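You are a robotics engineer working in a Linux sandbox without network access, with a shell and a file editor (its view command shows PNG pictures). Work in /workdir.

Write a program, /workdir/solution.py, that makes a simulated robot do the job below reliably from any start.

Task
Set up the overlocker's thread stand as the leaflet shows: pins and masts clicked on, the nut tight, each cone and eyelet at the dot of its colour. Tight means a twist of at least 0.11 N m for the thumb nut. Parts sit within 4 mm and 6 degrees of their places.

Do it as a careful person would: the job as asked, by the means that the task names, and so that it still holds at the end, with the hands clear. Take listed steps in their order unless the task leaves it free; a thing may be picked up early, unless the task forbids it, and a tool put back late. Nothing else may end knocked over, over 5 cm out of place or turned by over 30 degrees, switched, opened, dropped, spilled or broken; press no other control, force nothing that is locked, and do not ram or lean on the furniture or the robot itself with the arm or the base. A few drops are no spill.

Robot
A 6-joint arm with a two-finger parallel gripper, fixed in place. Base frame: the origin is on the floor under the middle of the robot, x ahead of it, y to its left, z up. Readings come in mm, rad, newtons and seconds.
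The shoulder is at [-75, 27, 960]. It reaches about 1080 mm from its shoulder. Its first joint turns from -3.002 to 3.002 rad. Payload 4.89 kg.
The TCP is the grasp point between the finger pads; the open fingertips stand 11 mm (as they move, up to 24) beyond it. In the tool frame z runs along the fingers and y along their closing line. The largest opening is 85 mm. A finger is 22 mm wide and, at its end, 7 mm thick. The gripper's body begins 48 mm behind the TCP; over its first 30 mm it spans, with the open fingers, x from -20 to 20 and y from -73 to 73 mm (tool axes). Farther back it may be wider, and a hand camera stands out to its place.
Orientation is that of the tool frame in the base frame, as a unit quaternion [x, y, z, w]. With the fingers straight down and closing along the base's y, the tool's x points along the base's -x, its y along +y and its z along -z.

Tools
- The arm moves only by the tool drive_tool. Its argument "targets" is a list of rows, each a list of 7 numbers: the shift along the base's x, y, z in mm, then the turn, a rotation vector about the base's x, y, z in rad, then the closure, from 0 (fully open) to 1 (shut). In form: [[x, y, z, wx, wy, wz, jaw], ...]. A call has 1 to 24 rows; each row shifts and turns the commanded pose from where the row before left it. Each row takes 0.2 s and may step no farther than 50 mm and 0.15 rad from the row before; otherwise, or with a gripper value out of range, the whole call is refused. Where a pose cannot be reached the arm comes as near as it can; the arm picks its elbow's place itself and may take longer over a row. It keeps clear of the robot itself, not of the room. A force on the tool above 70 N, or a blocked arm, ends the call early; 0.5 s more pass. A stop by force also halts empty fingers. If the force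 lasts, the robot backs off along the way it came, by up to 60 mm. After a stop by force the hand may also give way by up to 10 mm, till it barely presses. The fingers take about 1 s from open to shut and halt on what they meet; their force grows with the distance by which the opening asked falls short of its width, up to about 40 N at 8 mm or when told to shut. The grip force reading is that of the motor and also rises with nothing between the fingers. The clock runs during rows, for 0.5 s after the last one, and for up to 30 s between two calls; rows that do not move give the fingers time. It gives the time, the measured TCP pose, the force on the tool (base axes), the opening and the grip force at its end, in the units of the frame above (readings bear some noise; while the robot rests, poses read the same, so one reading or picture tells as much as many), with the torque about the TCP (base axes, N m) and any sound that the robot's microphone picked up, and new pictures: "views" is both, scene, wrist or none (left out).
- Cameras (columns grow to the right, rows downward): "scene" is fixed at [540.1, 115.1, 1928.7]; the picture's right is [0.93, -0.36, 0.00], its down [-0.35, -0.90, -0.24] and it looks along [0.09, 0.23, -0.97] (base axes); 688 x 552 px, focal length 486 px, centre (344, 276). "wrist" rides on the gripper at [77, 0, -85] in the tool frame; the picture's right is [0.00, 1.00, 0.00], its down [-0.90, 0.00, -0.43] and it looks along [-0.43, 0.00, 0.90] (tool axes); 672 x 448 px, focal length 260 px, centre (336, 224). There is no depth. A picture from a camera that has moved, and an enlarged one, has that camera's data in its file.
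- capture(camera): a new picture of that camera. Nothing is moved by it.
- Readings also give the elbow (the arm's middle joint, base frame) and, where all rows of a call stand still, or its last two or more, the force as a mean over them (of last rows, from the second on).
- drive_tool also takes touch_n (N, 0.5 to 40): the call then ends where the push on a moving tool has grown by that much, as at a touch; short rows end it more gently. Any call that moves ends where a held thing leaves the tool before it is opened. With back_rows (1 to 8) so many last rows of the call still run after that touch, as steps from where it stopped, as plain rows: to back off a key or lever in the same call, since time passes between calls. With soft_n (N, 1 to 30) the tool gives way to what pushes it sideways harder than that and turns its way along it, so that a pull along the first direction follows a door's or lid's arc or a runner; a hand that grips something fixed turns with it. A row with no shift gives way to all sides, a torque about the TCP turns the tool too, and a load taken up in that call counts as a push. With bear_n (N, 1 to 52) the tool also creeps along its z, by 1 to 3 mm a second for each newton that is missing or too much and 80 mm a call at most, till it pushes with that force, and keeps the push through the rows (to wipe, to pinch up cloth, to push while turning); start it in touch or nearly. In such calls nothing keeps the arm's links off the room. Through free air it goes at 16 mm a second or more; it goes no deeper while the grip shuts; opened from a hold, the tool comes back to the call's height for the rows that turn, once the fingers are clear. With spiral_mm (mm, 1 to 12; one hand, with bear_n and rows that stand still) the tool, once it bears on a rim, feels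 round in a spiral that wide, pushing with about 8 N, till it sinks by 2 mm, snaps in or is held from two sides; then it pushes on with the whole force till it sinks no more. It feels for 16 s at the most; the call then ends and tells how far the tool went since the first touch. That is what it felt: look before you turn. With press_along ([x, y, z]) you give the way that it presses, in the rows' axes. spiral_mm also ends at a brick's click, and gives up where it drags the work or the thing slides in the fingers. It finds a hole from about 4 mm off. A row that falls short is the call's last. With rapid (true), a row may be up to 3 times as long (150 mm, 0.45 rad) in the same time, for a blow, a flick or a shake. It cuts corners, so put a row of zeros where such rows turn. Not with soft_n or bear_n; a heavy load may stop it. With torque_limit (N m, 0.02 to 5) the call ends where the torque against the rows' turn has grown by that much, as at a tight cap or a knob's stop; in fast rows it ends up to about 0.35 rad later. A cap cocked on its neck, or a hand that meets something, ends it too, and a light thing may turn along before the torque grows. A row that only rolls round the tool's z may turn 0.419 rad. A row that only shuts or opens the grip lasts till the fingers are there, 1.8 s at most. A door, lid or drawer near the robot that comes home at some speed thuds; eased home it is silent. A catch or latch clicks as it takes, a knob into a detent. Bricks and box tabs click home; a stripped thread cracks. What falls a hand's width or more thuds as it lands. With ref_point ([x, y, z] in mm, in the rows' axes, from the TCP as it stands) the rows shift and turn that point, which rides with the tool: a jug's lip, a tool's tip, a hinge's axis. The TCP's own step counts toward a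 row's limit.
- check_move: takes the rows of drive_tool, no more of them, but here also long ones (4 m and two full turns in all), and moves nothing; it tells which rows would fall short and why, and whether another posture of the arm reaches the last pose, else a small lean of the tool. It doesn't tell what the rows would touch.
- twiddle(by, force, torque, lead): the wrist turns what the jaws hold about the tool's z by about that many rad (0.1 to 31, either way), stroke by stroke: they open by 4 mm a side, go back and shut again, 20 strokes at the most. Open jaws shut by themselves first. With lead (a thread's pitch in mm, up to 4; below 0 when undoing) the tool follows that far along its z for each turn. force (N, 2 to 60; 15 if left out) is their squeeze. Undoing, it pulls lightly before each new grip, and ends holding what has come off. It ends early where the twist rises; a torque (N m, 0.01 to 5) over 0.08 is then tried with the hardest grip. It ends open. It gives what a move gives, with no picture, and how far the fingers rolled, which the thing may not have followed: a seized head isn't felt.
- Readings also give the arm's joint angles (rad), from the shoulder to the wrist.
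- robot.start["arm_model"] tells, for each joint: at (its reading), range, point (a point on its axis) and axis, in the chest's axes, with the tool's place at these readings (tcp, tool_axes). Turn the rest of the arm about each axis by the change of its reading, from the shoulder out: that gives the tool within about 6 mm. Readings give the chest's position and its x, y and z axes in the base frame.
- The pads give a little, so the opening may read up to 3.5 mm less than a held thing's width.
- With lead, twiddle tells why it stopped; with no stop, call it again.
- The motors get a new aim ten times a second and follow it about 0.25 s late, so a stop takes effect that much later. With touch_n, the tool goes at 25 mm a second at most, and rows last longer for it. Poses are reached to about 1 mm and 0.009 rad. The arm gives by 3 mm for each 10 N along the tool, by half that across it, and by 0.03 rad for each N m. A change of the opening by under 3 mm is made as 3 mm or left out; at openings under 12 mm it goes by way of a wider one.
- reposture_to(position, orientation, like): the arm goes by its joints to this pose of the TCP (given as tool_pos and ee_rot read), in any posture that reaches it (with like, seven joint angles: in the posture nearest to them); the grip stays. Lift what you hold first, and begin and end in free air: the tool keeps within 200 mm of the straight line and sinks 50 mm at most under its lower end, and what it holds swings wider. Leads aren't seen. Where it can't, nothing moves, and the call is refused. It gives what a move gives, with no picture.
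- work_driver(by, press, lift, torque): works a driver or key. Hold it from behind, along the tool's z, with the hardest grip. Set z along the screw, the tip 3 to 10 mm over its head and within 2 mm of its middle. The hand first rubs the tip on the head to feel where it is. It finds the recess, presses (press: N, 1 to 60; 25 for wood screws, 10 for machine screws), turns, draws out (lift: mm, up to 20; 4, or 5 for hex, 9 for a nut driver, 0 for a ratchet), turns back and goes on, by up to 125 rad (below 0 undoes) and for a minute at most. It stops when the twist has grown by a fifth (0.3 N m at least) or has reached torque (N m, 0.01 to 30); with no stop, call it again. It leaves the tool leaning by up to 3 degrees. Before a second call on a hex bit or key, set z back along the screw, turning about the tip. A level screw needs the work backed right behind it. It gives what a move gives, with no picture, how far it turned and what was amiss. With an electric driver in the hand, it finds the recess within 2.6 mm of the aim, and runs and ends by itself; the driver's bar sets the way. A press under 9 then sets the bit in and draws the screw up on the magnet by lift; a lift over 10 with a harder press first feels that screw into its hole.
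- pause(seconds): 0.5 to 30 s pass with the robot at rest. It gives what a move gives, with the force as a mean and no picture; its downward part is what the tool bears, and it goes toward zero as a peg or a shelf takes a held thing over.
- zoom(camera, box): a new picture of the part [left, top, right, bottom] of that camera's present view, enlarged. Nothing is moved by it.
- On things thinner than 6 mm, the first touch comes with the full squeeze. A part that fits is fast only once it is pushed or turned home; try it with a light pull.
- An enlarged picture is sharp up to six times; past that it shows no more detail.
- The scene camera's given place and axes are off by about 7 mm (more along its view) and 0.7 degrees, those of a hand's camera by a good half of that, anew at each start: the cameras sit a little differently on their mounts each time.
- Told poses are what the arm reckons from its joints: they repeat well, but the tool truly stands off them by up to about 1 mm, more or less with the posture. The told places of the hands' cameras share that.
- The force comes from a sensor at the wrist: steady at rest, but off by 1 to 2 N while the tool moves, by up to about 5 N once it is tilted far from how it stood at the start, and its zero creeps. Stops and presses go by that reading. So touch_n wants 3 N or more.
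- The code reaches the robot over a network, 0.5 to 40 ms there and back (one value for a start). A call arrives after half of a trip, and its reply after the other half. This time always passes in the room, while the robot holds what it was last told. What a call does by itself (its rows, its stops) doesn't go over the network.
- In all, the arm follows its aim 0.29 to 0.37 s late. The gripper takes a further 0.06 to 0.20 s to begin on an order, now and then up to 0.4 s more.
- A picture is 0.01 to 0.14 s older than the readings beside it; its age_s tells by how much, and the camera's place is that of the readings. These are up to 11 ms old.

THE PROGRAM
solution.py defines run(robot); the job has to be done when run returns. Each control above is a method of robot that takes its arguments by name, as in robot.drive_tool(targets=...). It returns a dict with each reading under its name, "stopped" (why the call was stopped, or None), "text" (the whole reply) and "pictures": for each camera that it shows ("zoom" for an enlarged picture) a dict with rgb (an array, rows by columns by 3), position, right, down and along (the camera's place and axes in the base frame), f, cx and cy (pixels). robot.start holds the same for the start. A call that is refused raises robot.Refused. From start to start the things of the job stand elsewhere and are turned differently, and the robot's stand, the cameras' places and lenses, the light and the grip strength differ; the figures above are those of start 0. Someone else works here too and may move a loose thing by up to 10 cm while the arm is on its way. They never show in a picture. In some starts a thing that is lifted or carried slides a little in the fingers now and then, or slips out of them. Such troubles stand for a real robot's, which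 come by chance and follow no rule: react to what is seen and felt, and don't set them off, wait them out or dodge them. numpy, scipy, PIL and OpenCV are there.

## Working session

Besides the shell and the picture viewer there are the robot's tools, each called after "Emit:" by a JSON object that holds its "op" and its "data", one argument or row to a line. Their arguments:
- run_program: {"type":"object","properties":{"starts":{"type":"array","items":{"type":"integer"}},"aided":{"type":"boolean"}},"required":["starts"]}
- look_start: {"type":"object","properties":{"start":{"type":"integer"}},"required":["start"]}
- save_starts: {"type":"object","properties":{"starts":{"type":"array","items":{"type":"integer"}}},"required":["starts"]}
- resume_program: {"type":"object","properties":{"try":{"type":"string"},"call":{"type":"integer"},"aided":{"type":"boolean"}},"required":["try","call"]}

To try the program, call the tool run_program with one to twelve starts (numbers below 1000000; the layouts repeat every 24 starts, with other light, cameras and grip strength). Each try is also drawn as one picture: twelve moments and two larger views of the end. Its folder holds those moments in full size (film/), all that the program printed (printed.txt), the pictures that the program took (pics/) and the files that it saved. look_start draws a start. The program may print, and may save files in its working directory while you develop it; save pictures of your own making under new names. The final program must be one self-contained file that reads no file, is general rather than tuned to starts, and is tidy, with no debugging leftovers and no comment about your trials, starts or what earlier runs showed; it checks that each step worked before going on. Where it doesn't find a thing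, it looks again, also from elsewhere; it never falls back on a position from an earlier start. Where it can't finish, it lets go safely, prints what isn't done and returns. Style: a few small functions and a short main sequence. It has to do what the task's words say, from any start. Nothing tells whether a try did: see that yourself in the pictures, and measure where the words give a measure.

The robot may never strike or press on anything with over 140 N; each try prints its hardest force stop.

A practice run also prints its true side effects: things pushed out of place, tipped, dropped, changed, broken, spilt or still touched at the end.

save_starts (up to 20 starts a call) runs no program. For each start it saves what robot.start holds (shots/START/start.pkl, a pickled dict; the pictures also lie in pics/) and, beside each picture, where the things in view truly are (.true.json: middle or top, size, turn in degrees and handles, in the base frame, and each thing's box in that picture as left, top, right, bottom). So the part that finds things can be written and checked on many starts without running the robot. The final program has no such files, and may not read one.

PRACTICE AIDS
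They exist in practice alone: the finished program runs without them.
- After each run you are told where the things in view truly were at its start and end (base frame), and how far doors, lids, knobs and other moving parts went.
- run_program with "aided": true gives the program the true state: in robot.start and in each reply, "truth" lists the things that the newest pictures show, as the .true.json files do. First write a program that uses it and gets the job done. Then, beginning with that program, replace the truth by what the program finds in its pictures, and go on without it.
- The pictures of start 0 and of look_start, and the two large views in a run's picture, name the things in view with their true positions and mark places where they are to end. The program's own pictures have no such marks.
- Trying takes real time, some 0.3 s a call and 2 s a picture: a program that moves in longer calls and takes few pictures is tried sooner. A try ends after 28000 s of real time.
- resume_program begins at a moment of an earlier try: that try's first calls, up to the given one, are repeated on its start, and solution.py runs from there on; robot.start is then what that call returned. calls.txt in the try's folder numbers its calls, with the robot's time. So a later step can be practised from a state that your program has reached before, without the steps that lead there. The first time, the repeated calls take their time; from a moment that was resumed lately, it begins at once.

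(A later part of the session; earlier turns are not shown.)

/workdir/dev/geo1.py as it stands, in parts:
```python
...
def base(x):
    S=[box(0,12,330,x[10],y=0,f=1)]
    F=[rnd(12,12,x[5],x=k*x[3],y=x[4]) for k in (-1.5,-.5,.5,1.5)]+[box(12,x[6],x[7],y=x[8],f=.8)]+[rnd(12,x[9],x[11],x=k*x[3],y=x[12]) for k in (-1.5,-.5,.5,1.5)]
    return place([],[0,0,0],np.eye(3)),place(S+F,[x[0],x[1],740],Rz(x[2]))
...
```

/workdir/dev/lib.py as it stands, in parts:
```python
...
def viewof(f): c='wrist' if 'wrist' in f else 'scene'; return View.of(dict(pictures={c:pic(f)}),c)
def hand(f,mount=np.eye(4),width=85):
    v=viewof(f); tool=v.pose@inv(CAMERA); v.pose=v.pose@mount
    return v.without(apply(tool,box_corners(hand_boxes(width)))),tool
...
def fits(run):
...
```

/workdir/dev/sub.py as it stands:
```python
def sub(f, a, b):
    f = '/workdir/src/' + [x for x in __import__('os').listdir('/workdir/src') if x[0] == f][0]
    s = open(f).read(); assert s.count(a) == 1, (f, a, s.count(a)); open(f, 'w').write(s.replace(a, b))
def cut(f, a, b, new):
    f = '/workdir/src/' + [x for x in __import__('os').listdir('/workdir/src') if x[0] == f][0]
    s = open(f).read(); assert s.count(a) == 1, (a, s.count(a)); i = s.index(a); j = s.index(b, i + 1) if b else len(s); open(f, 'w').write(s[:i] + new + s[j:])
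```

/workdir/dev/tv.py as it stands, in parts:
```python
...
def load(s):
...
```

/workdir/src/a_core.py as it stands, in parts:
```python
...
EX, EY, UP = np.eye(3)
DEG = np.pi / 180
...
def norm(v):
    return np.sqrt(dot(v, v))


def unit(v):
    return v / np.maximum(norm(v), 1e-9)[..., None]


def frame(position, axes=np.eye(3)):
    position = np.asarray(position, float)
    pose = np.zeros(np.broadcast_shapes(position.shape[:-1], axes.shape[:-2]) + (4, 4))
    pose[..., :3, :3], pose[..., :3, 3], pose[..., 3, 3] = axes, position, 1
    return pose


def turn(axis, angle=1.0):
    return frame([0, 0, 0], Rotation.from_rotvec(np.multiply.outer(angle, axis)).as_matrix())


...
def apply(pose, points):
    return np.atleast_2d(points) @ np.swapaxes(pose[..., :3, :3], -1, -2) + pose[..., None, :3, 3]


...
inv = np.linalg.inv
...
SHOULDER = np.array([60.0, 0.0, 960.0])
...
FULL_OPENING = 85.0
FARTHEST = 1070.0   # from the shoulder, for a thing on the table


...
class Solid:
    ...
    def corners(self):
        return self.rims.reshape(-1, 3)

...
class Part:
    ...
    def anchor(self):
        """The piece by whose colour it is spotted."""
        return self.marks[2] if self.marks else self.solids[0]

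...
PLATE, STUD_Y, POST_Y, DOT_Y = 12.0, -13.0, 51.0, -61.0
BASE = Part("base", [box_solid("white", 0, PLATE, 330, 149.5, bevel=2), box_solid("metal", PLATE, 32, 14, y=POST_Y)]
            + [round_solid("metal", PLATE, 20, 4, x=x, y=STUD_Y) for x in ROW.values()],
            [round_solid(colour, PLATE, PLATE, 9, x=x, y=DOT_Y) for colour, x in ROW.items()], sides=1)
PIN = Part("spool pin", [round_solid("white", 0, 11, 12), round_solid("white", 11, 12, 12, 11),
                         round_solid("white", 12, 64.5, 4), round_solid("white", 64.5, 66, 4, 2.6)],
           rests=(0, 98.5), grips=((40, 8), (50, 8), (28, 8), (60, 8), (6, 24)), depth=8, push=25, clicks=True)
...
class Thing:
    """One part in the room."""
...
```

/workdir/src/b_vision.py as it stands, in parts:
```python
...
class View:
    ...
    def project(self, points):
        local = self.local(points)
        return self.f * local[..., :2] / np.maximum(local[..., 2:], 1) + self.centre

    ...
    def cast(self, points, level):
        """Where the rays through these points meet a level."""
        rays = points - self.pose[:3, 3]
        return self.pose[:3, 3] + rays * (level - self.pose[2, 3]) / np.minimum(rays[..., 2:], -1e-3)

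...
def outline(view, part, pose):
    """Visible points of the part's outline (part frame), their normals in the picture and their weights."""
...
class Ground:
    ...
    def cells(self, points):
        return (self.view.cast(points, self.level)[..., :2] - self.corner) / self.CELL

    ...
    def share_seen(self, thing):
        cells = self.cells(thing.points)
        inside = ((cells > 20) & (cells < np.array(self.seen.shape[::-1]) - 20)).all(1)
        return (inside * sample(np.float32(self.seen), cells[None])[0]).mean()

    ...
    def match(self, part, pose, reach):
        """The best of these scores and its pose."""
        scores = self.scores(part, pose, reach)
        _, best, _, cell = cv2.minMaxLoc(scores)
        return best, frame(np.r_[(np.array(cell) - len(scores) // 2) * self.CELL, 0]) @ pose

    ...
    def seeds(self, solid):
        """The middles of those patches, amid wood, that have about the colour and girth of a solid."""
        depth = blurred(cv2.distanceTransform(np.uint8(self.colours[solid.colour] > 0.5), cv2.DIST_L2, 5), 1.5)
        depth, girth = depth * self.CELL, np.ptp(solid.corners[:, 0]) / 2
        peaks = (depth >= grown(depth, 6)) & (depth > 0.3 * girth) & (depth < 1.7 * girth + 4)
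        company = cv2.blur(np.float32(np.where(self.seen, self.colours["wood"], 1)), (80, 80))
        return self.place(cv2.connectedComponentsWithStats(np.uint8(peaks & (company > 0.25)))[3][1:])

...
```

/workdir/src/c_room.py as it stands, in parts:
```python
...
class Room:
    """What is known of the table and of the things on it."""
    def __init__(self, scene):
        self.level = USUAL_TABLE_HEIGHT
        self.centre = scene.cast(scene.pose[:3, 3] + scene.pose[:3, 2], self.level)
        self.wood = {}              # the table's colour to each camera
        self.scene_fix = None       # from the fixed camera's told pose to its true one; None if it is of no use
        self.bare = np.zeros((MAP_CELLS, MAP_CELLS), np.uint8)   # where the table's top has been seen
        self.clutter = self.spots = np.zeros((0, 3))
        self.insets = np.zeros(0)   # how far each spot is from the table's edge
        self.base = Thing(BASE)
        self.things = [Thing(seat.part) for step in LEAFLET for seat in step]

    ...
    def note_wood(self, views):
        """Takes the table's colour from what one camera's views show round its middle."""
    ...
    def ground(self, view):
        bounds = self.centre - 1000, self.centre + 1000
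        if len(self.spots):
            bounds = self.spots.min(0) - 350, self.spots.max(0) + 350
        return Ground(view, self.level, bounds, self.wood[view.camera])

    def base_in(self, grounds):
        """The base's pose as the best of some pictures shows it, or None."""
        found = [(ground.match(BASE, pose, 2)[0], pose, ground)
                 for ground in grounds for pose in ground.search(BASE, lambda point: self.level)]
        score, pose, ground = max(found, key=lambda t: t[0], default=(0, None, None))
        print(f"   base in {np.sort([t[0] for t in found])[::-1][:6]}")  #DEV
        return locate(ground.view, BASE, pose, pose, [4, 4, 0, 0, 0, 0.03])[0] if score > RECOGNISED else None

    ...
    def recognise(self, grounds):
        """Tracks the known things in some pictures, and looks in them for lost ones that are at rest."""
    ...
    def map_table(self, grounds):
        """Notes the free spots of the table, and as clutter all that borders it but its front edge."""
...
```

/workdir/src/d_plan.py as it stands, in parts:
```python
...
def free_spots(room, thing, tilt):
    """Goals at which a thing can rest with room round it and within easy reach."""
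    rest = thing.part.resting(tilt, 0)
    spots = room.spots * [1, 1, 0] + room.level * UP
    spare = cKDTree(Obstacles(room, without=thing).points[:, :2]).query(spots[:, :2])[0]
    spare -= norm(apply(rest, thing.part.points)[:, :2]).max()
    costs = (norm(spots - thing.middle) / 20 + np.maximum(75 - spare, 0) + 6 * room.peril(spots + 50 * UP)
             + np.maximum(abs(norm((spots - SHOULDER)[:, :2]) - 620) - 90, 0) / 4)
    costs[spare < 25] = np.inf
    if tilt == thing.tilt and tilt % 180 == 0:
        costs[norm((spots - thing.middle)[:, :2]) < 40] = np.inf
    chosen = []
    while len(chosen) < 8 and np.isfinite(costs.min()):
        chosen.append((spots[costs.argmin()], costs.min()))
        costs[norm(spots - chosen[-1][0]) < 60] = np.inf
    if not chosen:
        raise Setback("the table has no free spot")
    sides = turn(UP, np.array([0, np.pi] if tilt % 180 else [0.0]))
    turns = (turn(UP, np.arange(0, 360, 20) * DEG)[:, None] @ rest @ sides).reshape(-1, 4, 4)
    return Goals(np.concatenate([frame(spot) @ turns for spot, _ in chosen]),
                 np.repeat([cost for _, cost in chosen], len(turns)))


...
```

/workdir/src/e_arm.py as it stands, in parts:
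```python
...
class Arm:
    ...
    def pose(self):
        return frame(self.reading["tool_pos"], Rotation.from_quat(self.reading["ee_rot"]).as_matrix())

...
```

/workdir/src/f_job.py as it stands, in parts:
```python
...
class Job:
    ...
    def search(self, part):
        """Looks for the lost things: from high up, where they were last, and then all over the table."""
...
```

View /workdir/pics/m.png

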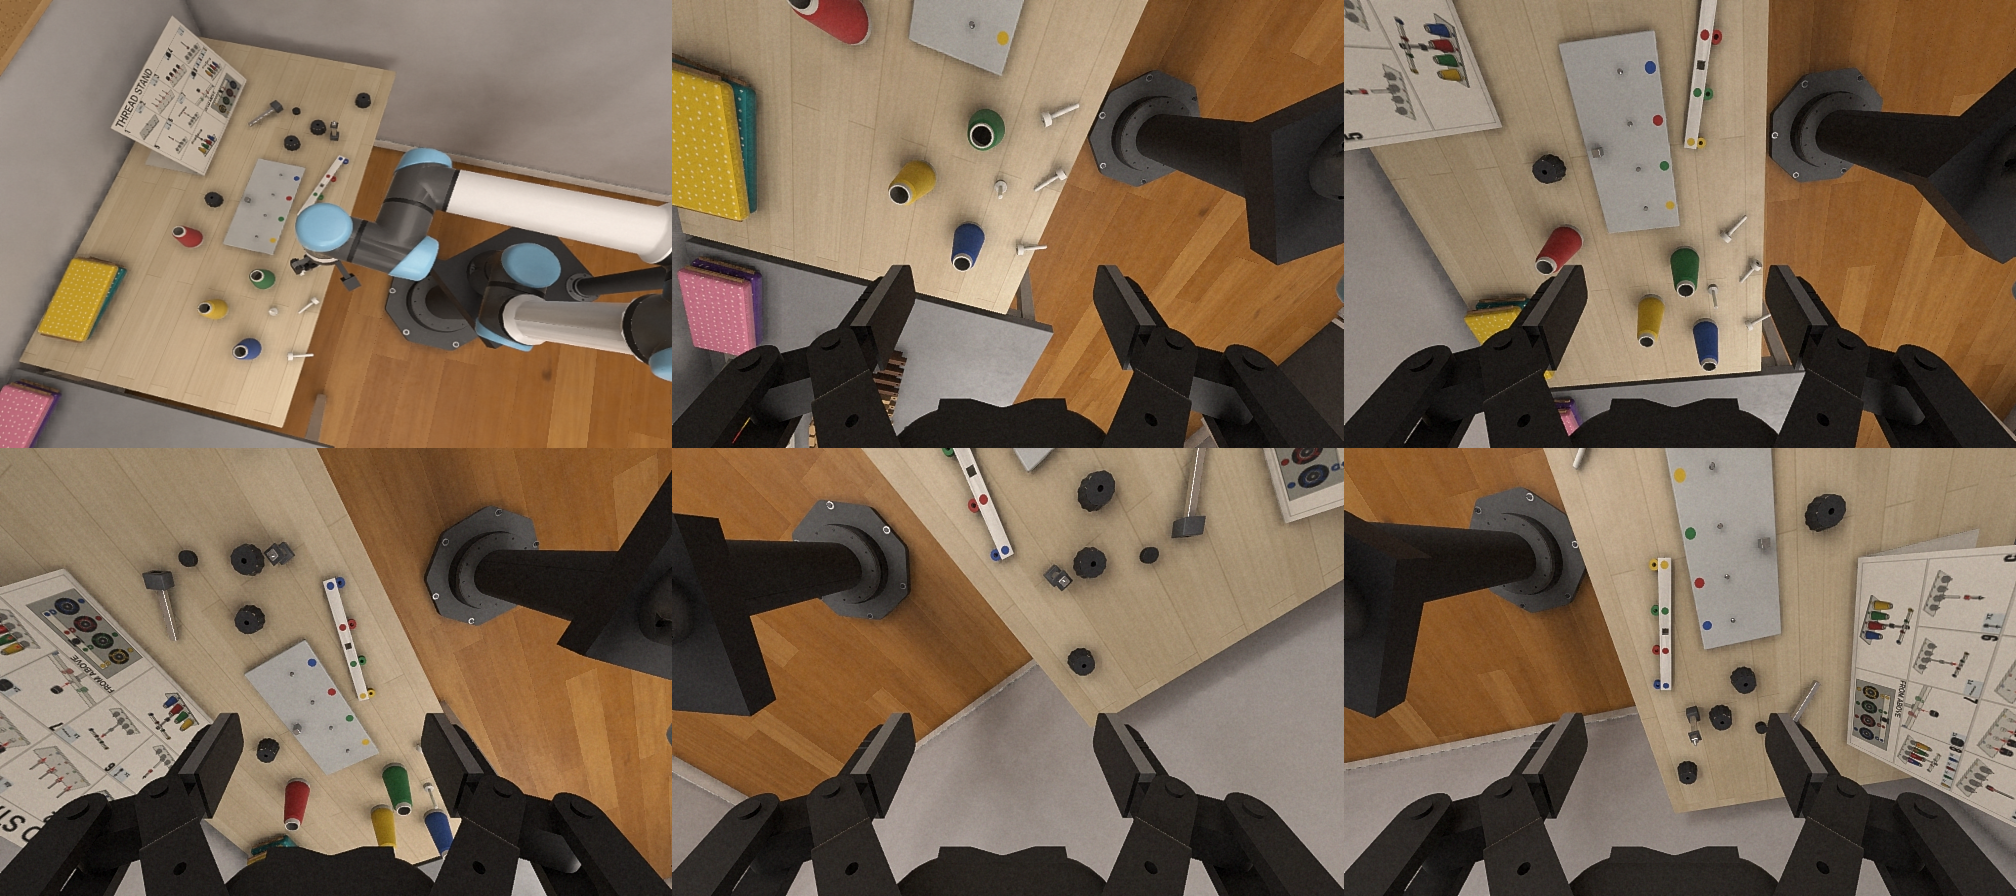

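```bash
cd /workdir && python3 - <<'E'
exec(open('/workdir/dev/lib.py').read())
sc=viewof('runs/033_start12/pics/000_scene.png'); r=Room(sc); print(r.centre,r.heading)
fs=sorted(glob.glob('runs/033_start12/pics/*wrist.png'))[1:7]
vs=[hand(f)[0] for f in fs]; r.note_wood(vs); print(r.wood)
r.centre=SHOULDER*[1,1,0]+720*unit((r.centre-SHOULDER)*[1,1,0])+740*UP; r.note_wood(vs); print(r.wood)
print(r.base_in([r.ground(v) for v in vs]))
rows=[]
for d in sorted(glob.glob('shots/*'),key=lambda d:int(d.split('/')[1])):
    f=glob.glob(d+'/pics/*scene.png')[0]; v=viewof(f); r=Room(v)
    t=json.load(open(f[:-4]+'.true.json')); t=t['things'] if isinstance(t,dict) else t
    p=np.array([x['centre'] for x in t]); h=np.arctan2(*(p-SHOULDER).T[1::-1]); 
    rows.append((int(d.split('/')[1]),r.heading-(h.max()+h.min())/2,norm((r.centre-SHOULDER)[:2]),norm((p.mean(0)-SHOULDER)[:2]),np.ptp(h),v.pose[2,2]))
rows=np.array(rows); print(rows[np.argsort(-abs(rows[:,1]))][:12]); print(np.sort(rows[:,2])[[0,1,2,3,4,5,-3,-2,-1]], rows[:,3].min(),rows[:,3].max(), rows[:,4].max())
E
```

```text
[427.25 255.76 740.  ] 0.6083245512503513
{'wrist': array([4.79, 0.33, 0.03], dtype=float32)}
{'wrist': array([4.96, 0.33, 0.04], dtype=float32)}
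   base in []
None
[[ 83.    -0.31 822.47 657.41   1.28  -0.31]
 [179.    -0.24 656.5  657.41   1.28  -0.96]
 [153.    -0.24 712.52 697.23   1.24  -0.97]
 [ 11.    -0.24 609.31 657.41   1.28  -0.98]
 [107.    -0.22 593.01 657.41   1.28  -0.99]
 [  1.    -0.21 691.27 736.17   1.17  -0.97]
 [ 81.    -0.18 667.14 697.23   1.24  -0.97]
 [ 97.    -0.17 743.45 736.17   1.17  -0.83]
 [126.    -0.17 717.66 692.91   1.25  -0.94]
 [105.    -0.16 618.71 697.23   1.24  -0.98]
 [129.    -0.16 630.13 697.23   1.24  -0.98]
 [ 73.    -0.16 738.16 736.17   1.17  -0.97]]
[529.75 533.03 535.73 536.04 536.95 538.64 769.32 808.8  822.47] 604.4575208658173 736.1746167902354 1.438933506229612
```

```bash
cd /workdir && python3 - <<'E'
exec(open('/workdir/dev/lib.py').read())
sc=viewof('runs/033_start12/pics/000_scene.png'); r=Room(sc)
fs=sorted(glob.glob('runs/033_start12/pics/*wrist.png'))[1:7]
vs=[hand(f)[0] for f in fs]; r.note_wood(vs)
B=frame([590,412,740])@turn(UP,-45*DEG)
ims=[]
for v in vs:
    g=r.ground(v); c=np.int32(g.cells(apply(B,BASE.anchor.corners.mean(0)))[0])
    print(c,g.seen.shape,g.seeds(BASE.anchor)[:,:2].tolist(), g.match(BASE,B,10)[0], g.match(BASE,B@turn(UP,np.pi),10)[0],g.share_seen(Thing(BASE,B)))
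    if 0<=c[1]<g.seen.shape[0]:
        print('  ',g.tints[c[1],c[0]],g.colours['red'][c[1],c[0]],g.colours['other'][c[1],c[0]],cv2.blur(np.float32(np.where(g.seen, g.colours["wood"], 1)), (80, 80))[c[1],c[0]])
    im=np.uint8(255*np.dstack([g.colours['white'],g.colours['wood'],g.colours['red']]).astype(np.float32))
    ims.append(cv2.resize(im,(672,672)))
cv2.imwrite('pics/m.png',np.vstack([np.hstack(ims[:3]),np.hstack(ims[3:])]))
E
```

```text
[701 330] (974, 914) [] 0.40260109305381775 0.37584951519966125 0.15065622
   [ 0.01  0.01 -0.01] 0.45 0.45 1.0
[580 381] (947, 1006) [[578.0430304326661, 189.68348203076062], [594.5430304326661, 198.68348203076062]] 0.760485827922821 0.5675339102745056 1.0
   [-0.54  0.54 -0.4 ] 0.8228 0.177 0.2652466
[529 432] (859, 1099) [[577.3148237682102, 189.9760862630497]] 0.6788727641105652 0.5293111205101013 1.0
   [-0.15  0.11 -0.21] 0.006844 0.993 0.24618651
[484 705] (805, 1085) [] 0.0 0.0 0.018650152
   [-0.1   0.02  0.01] 0.45 0.45 1.0
[448 543] (921, 1010) [[570.9417418208111, 187.9145786050064]] 0.6816706657409668 0.5005328059196472 0.9312825
   [-0.65  0.78 -0.51] 0.948 0.0519 0.23051225
[511 454] (1008, 937) [[572.2722854443614, 185.7464355378852]] 0.738446056842804 0.5551580786705017 1.0
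   [-0.65  0.7  -0.49] 0.94 0.06006 0.22462381
```

View /workdir/pics/m.png

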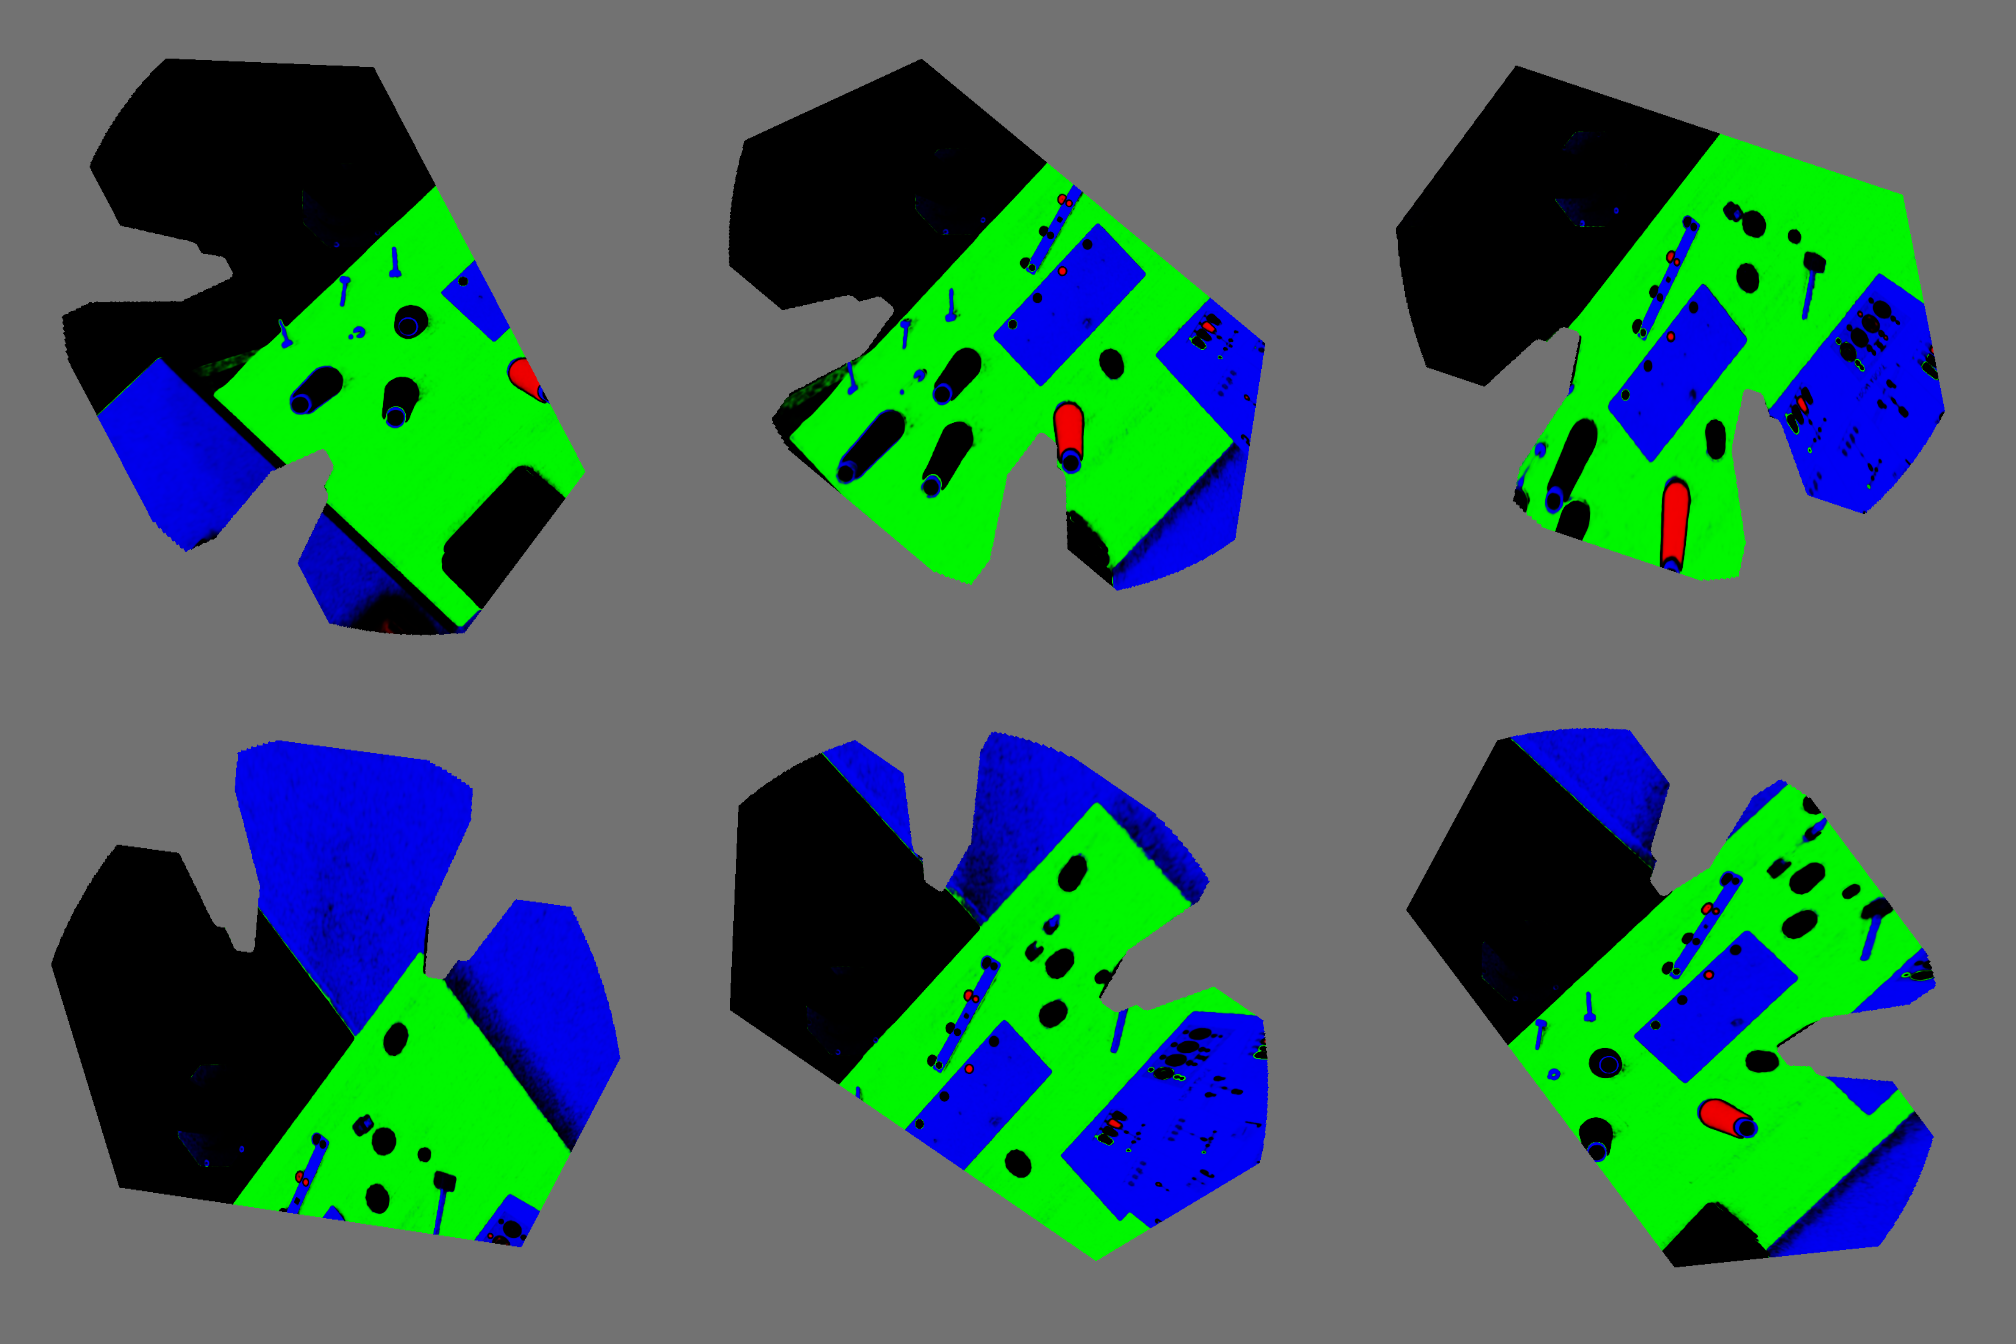

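```bash
cd /workdir && python3 - <<'E'
exec(open('dev/sub.py').read())
sub('b','company > 0.25','company > 0.08')
sub('c','''        self.centre = scene.cast(scene.pose[:3, 3] + scene.pose[:3, 2], self.level)
''','''        aim = scene.cast(scene.pose[:3, 3] + scene.pose[:3, 2], self.level)
        self.centre = (SHOULDER + EASY_REACH * unit((aim - SHOULDER) * [1, 1, 0])) * [1, 1, 0] + self.level * UP
''')
sub('a','''FARTHEST = 1070.0   # from the shoulder, for a thing on the table
''','''EASY_REACH, FARTHEST = 650.0, 1070.0   # from the shoulder, for a thing on the table
NUT_REACH = 860.0                      # likewise, for an upright hand over the mast
''')
sub('d','- 620) - 90, 0) / 4)','- EASY_REACH + 30) - 90, 0) / 4)')
E
sed -i 's/- EASY_REACH + 30) - 90, 0) \/ 4)/- EASY_REACH) - 90, 0) \/ 4)/' src/d_plan.py; sed -i 's/EASY_REACH, FARTHEST = 650.0/EASY_REACH, FARTHEST = 630.0/' src/a_core.py
python3 - <<'E'
exec(open('/workdir/dev/lib.py').read())
sc=viewof('runs/033_start12/pics/000_scene.png'); r=Room(sc)
fs=sorted(glob.glob('runs/033_start12/pics/*wrist.png'))[1:7]
vs=[hand(f)[0] for f in fs]; r.note_wood(vs); t0=time.time()
gs=[r.ground(v) for v in vs]; r.base.pose=r.base_in(gs); print(time.time()-t0); r.map_table(gs); r.recognise(gs); print(time.time()-t0, [t.part.name for t in r.lost])
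import re
for f in sorted(glob.glob('runs/0[23]*/printed.txt')):
    m=re.search(r'base \[([^\]]*)\] \[',open(f).read())
for d in sorted(glob.glob('shots/*'),key=lambda d:int(d.split('/')[1]))[:12]:
    f=glob.glob(d+'/pics/*scene.png')[0]; t=json.load(open(f[:-4]+'.true.json')); t=t['things'] if isinstance(t,dict) else t
    b=[x for x in t if 'base' in x['name']][0]; B=frame(b['centre'])@turn(UP,b['yaw']*DEG)
    print(d,norm((apply(B,np.array([[0,POST_Y,0],[117,STUD_Y,0],[-117,STUD_Y,0]]))-SHOULDER)[:,:2]))
E
grep -c . runs/033_start16/printed.txt; grep -n "Setback\|!" runs/033_start1[3-9]/printed.txt | cut -c1-200
```

```text
   base in [0.76 0.73 0.68 0.67]
19.544742345809937
   base in [0.67]
   found blue cone 0.83 [193.95 668.79 794.75] 0 
   found yellow cone 0.79 [345.36 690.38 794.75] 0 
   found red cone 0.78 [591.94 650.03 794.75] 0 
   found green cone 0.84 [366.01 534.79 794.75] 0 
   found guide bar 0.65 [572.84 234.82 746.  ] 0 
   found cone holder 0.86 [686.32 531.97 755.85] 0 
   found cone holder 0.84 [763.9  228.55 755.85] 0 
   found cone holder 0.82 [780.   128.38 755.85] 0 
   found cone holder 0.87 [799.56 -47.46 755.85] 0 
   found mast extension 0.75 [722.19 102.26 796.  ] 0 
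   found thumb nut 0.82 [877.91 151.21 747.8 ] 0 
   found long mast 0.68 [914.17 247.36 752.07] 96 
   found spool pin 0.75 [333.14 411.18 748.62] 98 
   found spool pin 0.73 [259.47 562.11 773.  ] 0 
   found spool pin 0.64 [230.8  475.39 748.62] 98 
56.52960920333862 ['spool pin']
shots/0 [736.39 618.07 852.01]
shots/1 [789.44 881.98 837.78]
shots/2 [786.19 668.04 901.98]
shots/3 [850.83 969.89 736.55]
shots/4 [847.4  771.77 813.79]
shots/5 [833.79 775.42 781.87]
shots/6 [743.48 820.98 810.68]
shots/7 [701.73 639.68 657.3 ]
shots/8 [695.01 626.56 657.64]
shots/9 [859.72 735.44 968.59]
shots/10 [709.23 801.49 577.22]
shots/11 [731.25 718.53 640.84]
454
runs/033_start14/printed.txt:273:Setback: something has been moved.
runs/033_start15/printed.txt:77:   ! 131 drive_tool stopped in row 10: the held thing left the tool; the commanded pose is now the measured one None
runs/033_start15/printed.txt:78:Setback: the arm stopped short (stopped in row 10: the held thing left the tool; the commanded pose is now the measured one).
runs/033_start16/printed.txt:28:Setback: the spool pin did not come up.
runs/033_start16/printed.txt:68:   ! 109 drive_tool stopped in row 5: the held thing left the tool; the commanded pose is now the measured one None
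runs/033_start16/printed.txt:69:Setback: the arm stopped short (stopped in row 5: the held thing left the tool; the commanded pose is now the measured one).
runs/033_start16/printed.txt:123:Setback: the spool pin does not sit in the hand as it should.
runs/033_start16/printed.txt:138:Setback: the spool pin does not sit in the hand as it should.
runs/033_start16/printed.txt:162:Setback: the spool pin does not sit in the hand as it should.
runs/033_start16/printed.txt:212:Setback: the spool pin does not sit in the hand as it should.
runs/033_start16/printed.txt:376:   ! 721 drive_tool stopped in row 14: the held thing left the tool; the commanded pose is now the measured one None
runs/033_start16/printed.txt:377:Setback: the arm stopped short (stopped in row 14: the held thing left the tool; the commanded pose is now the measured one).
runs/033_start18/printed.txt:29:   ! 44 drive_tool stopped in row 8: the held thing left the tool; the commanded pose is now the measured one None
runs/033_start18/printed.txt:30:Setback: the arm stopped short (stopped in row 8: the held thing left the tool; the commanded pose is now the measured one).
runs/033_start18/printed.txt:211:   ! 341 drive_tool stopped in row 13: the held thing left the tool; the commanded pose is now the measured one None
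runs/033_start18/printed.txt:212:Setback: the arm stopped short (stopped in row 13: the held thing left the tool; the commanded pose is now the measured one).
runs/033_start18/printed.txt:330:   ! 578 drive_tool stopped in row 22: the held thing left the tool; the commanded pose is now the measured one None
runs/033_start18/printed.txt:331:Setback: the arm stopped short (stopped in row 22: the held thing left the tool; the commanded pose is now the measured one).
```

```bash
cd /workdir && sed -n 20,225p runs/033_start16/printed.txt | cut -c1-200 | grep -v "route\|   base 0.9"
```

```text
   found spool pin 0.85 [353.48 484.73 749.41] 98 
   found spool pin 0.84 [466.03 335.83 749.41] 98 
   found spool pin 0.74 [222.   608.92 749.41] 98 
@call 33 clock 69.7 real 231 cpu 57
   examine spool pin 0.76 [466.03 337.33 749.41] moved [0.  1.5 0. ] 
   plan spool pin cost 287 w 8 askew 0.0 up 1 seat False lean 49->50 q [0.43 0.87 1.33 1.36 1.55 0.02] -> [ 0.07  0.6   2.11  2.58  0.71 -1.74]
   confirm spool pin 0.73 [-0.19  0.25] 
   grip 7.6 slip [-0.28  0.11 -0.56] [-0.17 -0.11 -0.35] force [0.6, 0.0, 0.9]
Setback: the spool pin did not come up.
   last: clock: 117.3 | tool_pos: [482.1, 344.1, 790.3] | ee_rot: [-0.178, 0.895, -0.081, -0.402] | ft_force: [0.5, -0.2, 1.1] | ft_torque: [0.08, -0.03, 0.04] | gripper_width: 0.0 | gripper_force: 27
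   found spool pin 0.83 [467.52 341.75 749.41] 98 
@call 50 clock 126.7 real 299 cpu 72
   examine spool pin 0.87 [448.5  509.98 749.41] moved [ 1.5 -0.   0. ] 
   plan spool pin cost 399 w 8 askew 0.0 up -0 seat False lean 17->17 q [ 0.78  0.72  1.57  2.1   1.79 -0.84] -> [ 1.06  1.01  1.06  2.12  1.86 -1.74]
   confirm spool pin 0.80 [-0.27  0.24] 
   grip 7.6 slip [-0.16 -0.08 -0.65] [ 0.   -0.38 -0.22] force [-0.3, -0.1, -0.3]
   down [ 0.08  0.09 -0.1 ]
@call 64 clock 167.2 real 346 cpu 82
   follow spool pin 0.47 bare 0.41
   examine spool pin 0.83 [390.04 748.54 749.41] moved [0.  1.5 0. ] 
   plan spool pin cost 302 w 8 askew 0.0 up 1 seat False lean 39->60 q [ 0.8   1.11  0.87  1.66  0.97 -2.1 ] -> [0.55 1.13 0.83 0.92 1.4  0.1 ]
   confirm spool pin 0.65 [ 1.33 -0.88] 
   grip 7.6 slip [ 0.34  0.13 -0.59] [-0.03  0.14  0.  ] force [-0.3, -0.1, 1.1]
   down [-0.74 -0.23 -1.45]
@call 79 clock 212.1 real 403 cpu 97
   follow spool pin 0.47 bare 0.48
   examine spool pin 0.90 [452.44 452.57 773.79] moved [0. 0. 0.] 
   plan spool pin cost 6 w 8 askew 0.0 up 1 seat True lean 15->15 q [0.63 0.64 1.64 2.01 1.57 0.02] -> [0.31 1.08 0.75 1.57 1.56 0.04]
   follow spool pin 0.47 bare 0.44
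   confirm spool pin 0.88 [-0.58 -0.02] 
   grip 7.9 slip [0.26 0.25 0.55] [-0.15 -0.1   0.25] force [0.0, -0.1, 0.2]
   hold 0.86 slide -1.5 
   touch [ 0.24 -0.94  5.34] [-0.1, -0.7, 1.0] [-0.02, 0.08, 0.01]
      bear [768.7, 368.6, 801.0] [-8.1, -4.1, 24.0] [-0.12, 0.31, 0.04] None
   pressed [ 0.54 -0.74 -1.76] [-1.1, -3.0, 5.4] snap
   confirm spool pin 0.85 [-0.11 -0.44] 
@call 99 clock 253.5 real 450 cpu 108
   follow spool pin 0.75 bare 0.43
   examine spool pin 0.86 [354.98 486.23 749.41] moved [0. 0. 0.] 
   plan spool pin cost 425 w 8 askew 0.0 up -0 seat False lean 32->32 q [ 0.92  0.72  1.58  1.86  1.9  -0.6 ] -> [1.24 0.92 1.15 1.54 1.47 0.17]
   confirm spool pin 0.88 [-0.37  0.11] 
   grip 7.6 slip [ 0.09 -0.08  0.21] [-0.19  0.1   0.34] force [0.4, -0.5, 0.4]
   ! 109 drive_tool stopped in row 5: the held thing left the tool; the commanded pose is now the measured one None
Setback: the arm stopped short (stopped in row 5: the held thing left the tool; the commanded pose is now the measured one).
   last: clock: 280.2 | tool_pos: [281.1, 558.2, 816.7] | ee_rot: [-0.627, 0.737, -0.166, -0.19] | ft_force: [-0.1, -0.1, -0.6] | ft_torque: [-0.06, -0.03, 0.04] | gripper_width: 0.0 | gripper_force: 
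   follow spool pin 0.78 bare 0.47
   found spool pin 0.83 [337.45 490.67 749.41] 98 
@call 117 clock 288.4 real 497 cpu 123
   examine spool pin 0.84 [225.   610.42 749.41] moved [3.  1.5 0. ] 
   plan spool pin cost 536 w 24 askew 17.0 up -0 seat False lean 13->9 q [1.07 0.7  1.58 2.06 1.64 2.  ] -> [ 0.98  0.99  1.04  2.    1.43 -1.81]
   confirm spool pin 0.88 [-0.34  0.24] 
   grip 25.9 slip [-0.34 -0.35  0.68] [ 0.26  0.12 -0.07] force [0.1, 0.0, 0.4]
   down [-0.22  0.51  1.2 ]
@call 132 clock 340.7 real 547 cpu 137
   follow spool pin 0.50 bare 0.20
   examine spool pin 0.30 [389.73 747.55 749.41] moved [0. 0. 0.] 
   look round [389.73 747.55 749.41] call 146
      sighting white [364.73 757.55 756.79] 0.52
      fit spool pin 0.86 [358.5  756.34 754.22]
   sought spool pin 0.86 [391.14 758.05 749.63] slant 98 
   settled [391.14 758.05 749.41] slant 98 astray False seat False 
      on seat spool pin [0.51]
   examine spool pin 0.88 [391.14 758.05 749.41] moved [0. 0. 0.] 
   plan spool pin cost 381 w 8 askew 0.0 up 1 seat False lean 29->70 q [ 0.88  1.25  0.51  1.41  1.22 -2.39] -> [ 0.97  1.15  0.91  0.96  2.29 -0.32]
   confirm spool pin 0.70 [ 0.92 -0.37] 
   grip 7.6 slip [-0.26 -0.25  0.57] [-0.03 -0.35  0.  ] force [0.4, 0.4, 0.5]
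   down [ 0.04 -0.2   1.83]
@call 162 clock 425.2 real 639 cpu 159
   examine spool pin 0.92 [432.17 473.85 773.79] moved [0. 0. 0.] 
   plan spool pin cost 6 w 8 askew 0.0 up 1 seat True lean 15->15 q [ 0.68  0.64  1.62  2.    1.58 -0.02] -> [0.39 1.01 0.9  1.64 1.54 0.11]
   confirm spool pin 0.91 [-0.52 -0.04] 
   grip 7.6 slip [ 0.22 -0.15 -0.55] [-0.15 -0.38  0.02] force [0.0, 0.5, -0.1]
   hold 0.87 slide -1.7 
   touch [-0.   -0.58  3.55] [0.7, 0.5, -1.4] [-0.1, -0.05, 0.07]
      bear [713.0, 423.5, 800.3] [-4.9, -4.6, 24.0] [-0.18, 0.22, 0.03] None
   pressed [ 0.2  -0.68 -1.55] [-1.7, -0.8, 3.9] snap
   confirm spool pin 0.85 [-0.49  0.25] 
@call 184 clock 465.9 real 686 cpu 166
   examine spool pin 0.74 [467.52 343.25 749.41] moved [-1.5 -1.5  0. ] 
   plan spool pin cost 289 w 8 askew 0.0 up 1 seat False lean 49->50 q [0.42 0.88 1.32 1.35 1.52 0.04] -> [0.79 0.83 1.42 1.65 2.25 2.4 ]
   follow spool pin 0.54 bare 0.23
   confirm spool pin 0.72 [0.   0.38] 
   grip 7.6 slip [ 0.   -0.15 -0.46] [ 0.29 -0.11 -0.11] force [0.1, 0.1, 1.1]
   down [ 0.46 -0.13 -0.06]
@call 199 clock 501.3 real 722 cpu 172
   examine spool pin 0.90 [495.63 390.08 773.79] moved [0. 0. 0.] 
   plan spool pin cost 11 w 8 askew 0.0 up 1 seat True lean 20->20 q [ 0.52  0.65  1.6   1.91  1.63 -0.16] -> [ 0.5   1.04  0.81  1.51  1.58 -0.03]
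   confirm spool pin 0.90 [0.08 0.08] 
   grip 7.6 slip [0.24 0.16 0.27] [0.1  0.04 0.39] force [-0.4, -0.1, 0.3]
   hold 0.00 slide -1.5 
Setback: the spool pin does not sit in the hand as it should.
   last: taken
   down [-0.05  0.03 -0.1 ]
   look round [692.2  459.44 756.79] call 227
   follow spool pin 0.47 bare 0.48
      on seat spool pin [0.77 0.47 0.62 0.58 0.68]
      on seat spool pin [0.69 0.69 0.76 0.55 0.63]
@call 234 clock 574.0 real 801 cpu 186
   examine spool pin 0.90 [516.23 390.06 773.79] moved [0. 0. 0.] 
   plan spool pin cost 11 w 8 askew 0.0 up 1 seat True lean 20->20 q [ 0.5   0.68  1.55  1.88  1.61 -0.1 ] -> [ 0.5   1.04  0.81  1.51  1.58 -0.03]
   confirm spool pin 0.90 [-0.32  0.39] 
   grip 7.9 slip [ 0.37 -0.19 -0.23] [ 0.17 -0.02  0.08] force [-0.1, 0.6, 0.4]
   hold 0.00 slide -1.3 
Setback: the spool pin does not sit in the hand as it should.
   last: taken
   down [ 0.54 -0.04  0.1 ]
   look round [692.2  459.44 756.79] call 262
   follow spool pin 0.47 bare 0.46
      on seat spool pin [0.77 0.5  0.66 0.56 0.7 ]
      on seat spool pin [0.69 0.68 0.77 0.56 0.64]
@call 269 clock 646.5 real 876 cpu 199
   look round [515.22 390.17 773.79] call 280
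   follow spool pin 0.60 bare 0.34
   follow spool pin 0.64 bare 0.43
      sighting white [515.22 390.17 748.79] 0.52
      fit spool pin 0.85 [516.68 390.2  741.37]
   sought spool pin 0.85 [516.39 390.17 774.37] slant 1 
   settled [516.39 390.17 773.79] slant 0 astray False seat False 
      on seat spool pin [0.63 0.75 0.63 0.67]
      on seat spool pin [0.56 0.6  0.69]
   examine spool pin 0.90 [516.39 390.17 773.79] moved [0. 0. 0.] 
   plan spool pin cost 11 w 8 askew 0.0 up 1 seat True lean 20->20 q [0.47 0.68 1.56 1.89 1.54 0.1 ] -> [ 0.5   1.04  0.81  1.51  1.58 -0.03]
   confirm spool pin 0.92 [ 0.11 -0.13] 
   grip 7.9 slip [0.19 0.17 0.27] [0.09 0.17 0.27] force [-0.1, 0.2, 0.0]
   hold 0.00 slide -1.3 
Setback: the spool pin does not sit in the hand as it should.
   last: taken
   down [ 0.19 -0.16  0.1 ]
   look round [692.2  459.44 756.79] call 308
   follow spool pin 0.47 bare 0.52
      on seat spool pin [0.76 0.5  0.63 0.57 0.64]
      on seat spool pin [0.67 0.68 0.74 0.58 0.66]
@call 315 clock 750.9 real 990 cpu 220
   examine spool pin 0.87 [340.45 492.17 749.41] moved [3.  1.5 0. ] 
   plan spool pin cost 431 w 8 askew 0.0 up -0 seat False lean 27->27 q [ 0.93  0.7   1.61  1.92  1.83 -0.57] -> [ 1.13  1.04  1.05  2.14  2.03 -1.67]
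   confirm spool pin 0.87 [-0.18  0.45] 
   grip 7.6 slip [ 0.41  0.07 -0.28] [ 0.    0.13 -0.22] force [0.1, 0.0, 0.5]
   down [0.07 0.37 0.  ]
@call 329 clock 787.2 real 1026 cpu 226
   examine spool pin 0.83 [390.07 748.92 749.41] moved [0.  1.5 0. ] 
   plan spool pin cost 296 w 8 askew 0.0 up 1 seat False lean 39->60 q [ 0.8   1.11  0.88  1.67  0.97 -2.09] -> [0.55 1.04 1.04 1.1  1.1  0.3 ]
   confirm spool pin 0.66 [ 2.07 -1.02] 
   grip 7.6 slip [ 0.07 -0.24 -0.29] [ 0.16  0.25 -0.05] force [0.3, 0.3, 0.7]
   down [-0.24  0.4  -1.68]
@call 344 clock 828.1 real 1074 cpu 236
   examine spool pin 0.91 [409.35 516.59 773.79] moved [-1.5  0.   0. ] 
   plan spool pin cost 3 w 8 askew 0.0 up 1 seat True lean 10->10 q [ 0.76  0.65  1.63  2.1   1.57 -0.02] -> [ 0.5   0.92  1.07  1.82  1.58 -0.03]
   confirm spool pin 0.88 [-0.15  0.13] 
   grip 7.9 slip [ 0.49 -0.13  0.7 ] [-0.05 -0.09 -0.15] force [0.1, 0.5, -0.3]
   hold 0.89 slide -0.9 
   touch [-0.29 -0.22  6.09] [-0.9, -0.3, -0.3] [-0.06, 0.02, 0.05]
      bear [656.7, 478.9, 801.4] [-6.0, -3.4, 23.7] [-0.2, 0.32, 0.04] None
   pressed [-0.09 -0.32 -1.21] [-1.6, -0.9, 5.7] snap
   confirm spool pin 0.84 [-0.67  0.14] 
@call 364 clock 863.6 real 1123 cpu 242
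   look round [516.6  391.28 773.79] call 375
      sighting white [516.6  391.28 748.79] 0.53
      fit spool pin 0.84 [516.91 389.84 741.7 ]
   sought spool pin 0.84 [516.38 390.08 774.7 ] slant 1 
   settled [516.38 390.08 773.79] slant 0 astray False seat False 
      on seat spool pin [0.65 0.72 0.58 0.72]
      on seat spool pin [0.62 0.65 0.6 ]
      on seat spool pin [0.58 0.57 0.69]
   examine spool pin 0.88 [516.38 390.08 773.79] moved [0. 0. 0.] 
   plan spool pin cost 11 w 8 askew 0.0 up 1 seat True lean 20->20 q [0.47 0.68 1.56 1.89 1.54 0.1 ] -> [0.59 1.03 0.85 1.53 1.55 0.06]
   confirm spool pin 0.94 [-0.39 -0.05] 
   grip 7.9 slip [-0.47 -0.18  0.57] [-0.06  0.14  0.07] force [0.3, 0.4, 0.0]
   hold 0.00 slide -1.1 
Setback: the spool pin does not sit in the hand as it should.
   last: taken
   down [ 0.13 -0.63 -0.1 ]
   look round [692.49 459.94 756.79] call 403
   follow spool pin 0.51 bare 0.33
      on seat spool pin [0.76 0.52 0.61 0.58 0.65]
      on seat spool pin [0.79 0.5  0.54 0.58 0.47]
      on seat spool pin [0.68 0.71 0.78 0.6  0.66]
@call 410 clock 963.6 real 1237 cpu 262
   look round [366.23 578.7  773.79] call 421
      sighting white [371.23 578.7  748.79] 0.52
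      fit spool pin 0.86 [369.42 579.21 741.7 ]
   sought spool pin 0.86 [369.21 579.41 774.7 ] slant 1 
```

```bash
cd /workdir && python3 - <<'E'
exec(open('/workdir/dev/lib.py').read())
F=fits('033_start16'); ims=[]
for d in F:
    if d['spread'][2]==14 and d['part'] is PIN:
        v=d['view']; p=outline(v,PIN,d['pose'])[0]
        print(d['call'],d['out'][1],len(p), (inv(d['tool'])@d['pose'])[:3,2:].T)
        im=np.uint8(v.rgb)[...,::-1].copy(); im[v.hidden>0,2]=160
        im=cv2.resize(im,None,fx=4,fy=4,interpolation=cv2.INTER_CUBIC)
        if len(p):
          for x,y in (v.project(apply(d['pose'],p))+.5)*4: cv2.circle(im,(int(x),int(y)),2,(0,255,0),-1)
        ims.append(im[4*190:4*340,4*276:4*396])
cv2.imwrite('pics/m.png',np.vstack([np.hstack(ims[:4]),np.hstack(ims[4:8])]))
E
```

```text
90 0.8646314841359706 19 [[  0.26  -0.    -0.97]
 [-10.15  -0.    47.6 ]]
173 0.8718831241216591 20 [[ 0.26  0.   -0.97]
 [-9.98  0.   46.5 ]]
210 0.0 13 [[  0.34  -0.    -0.94]
 [-13.48   0.    46.29]]
245 0.0 13 [[  0.34   0.    -0.94]
 [-13.34   0.    45.8 ]]
291 0.0 13 [[  0.34  -0.    -0.94]
 [-13.65  -0.    46.24]]
355 0.8928483863608869 25 [[ 0.17  0.   -0.98]
 [-6.79  0.   48.47]]
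386 0.0 13 [[  0.34   0.    -0.94]
 [-14.48   0.    46.25]]
432 0.8475275067049693 32 [[ 0.09  0.   -1.  ]
 [-3.49  0.   48.79]]
```

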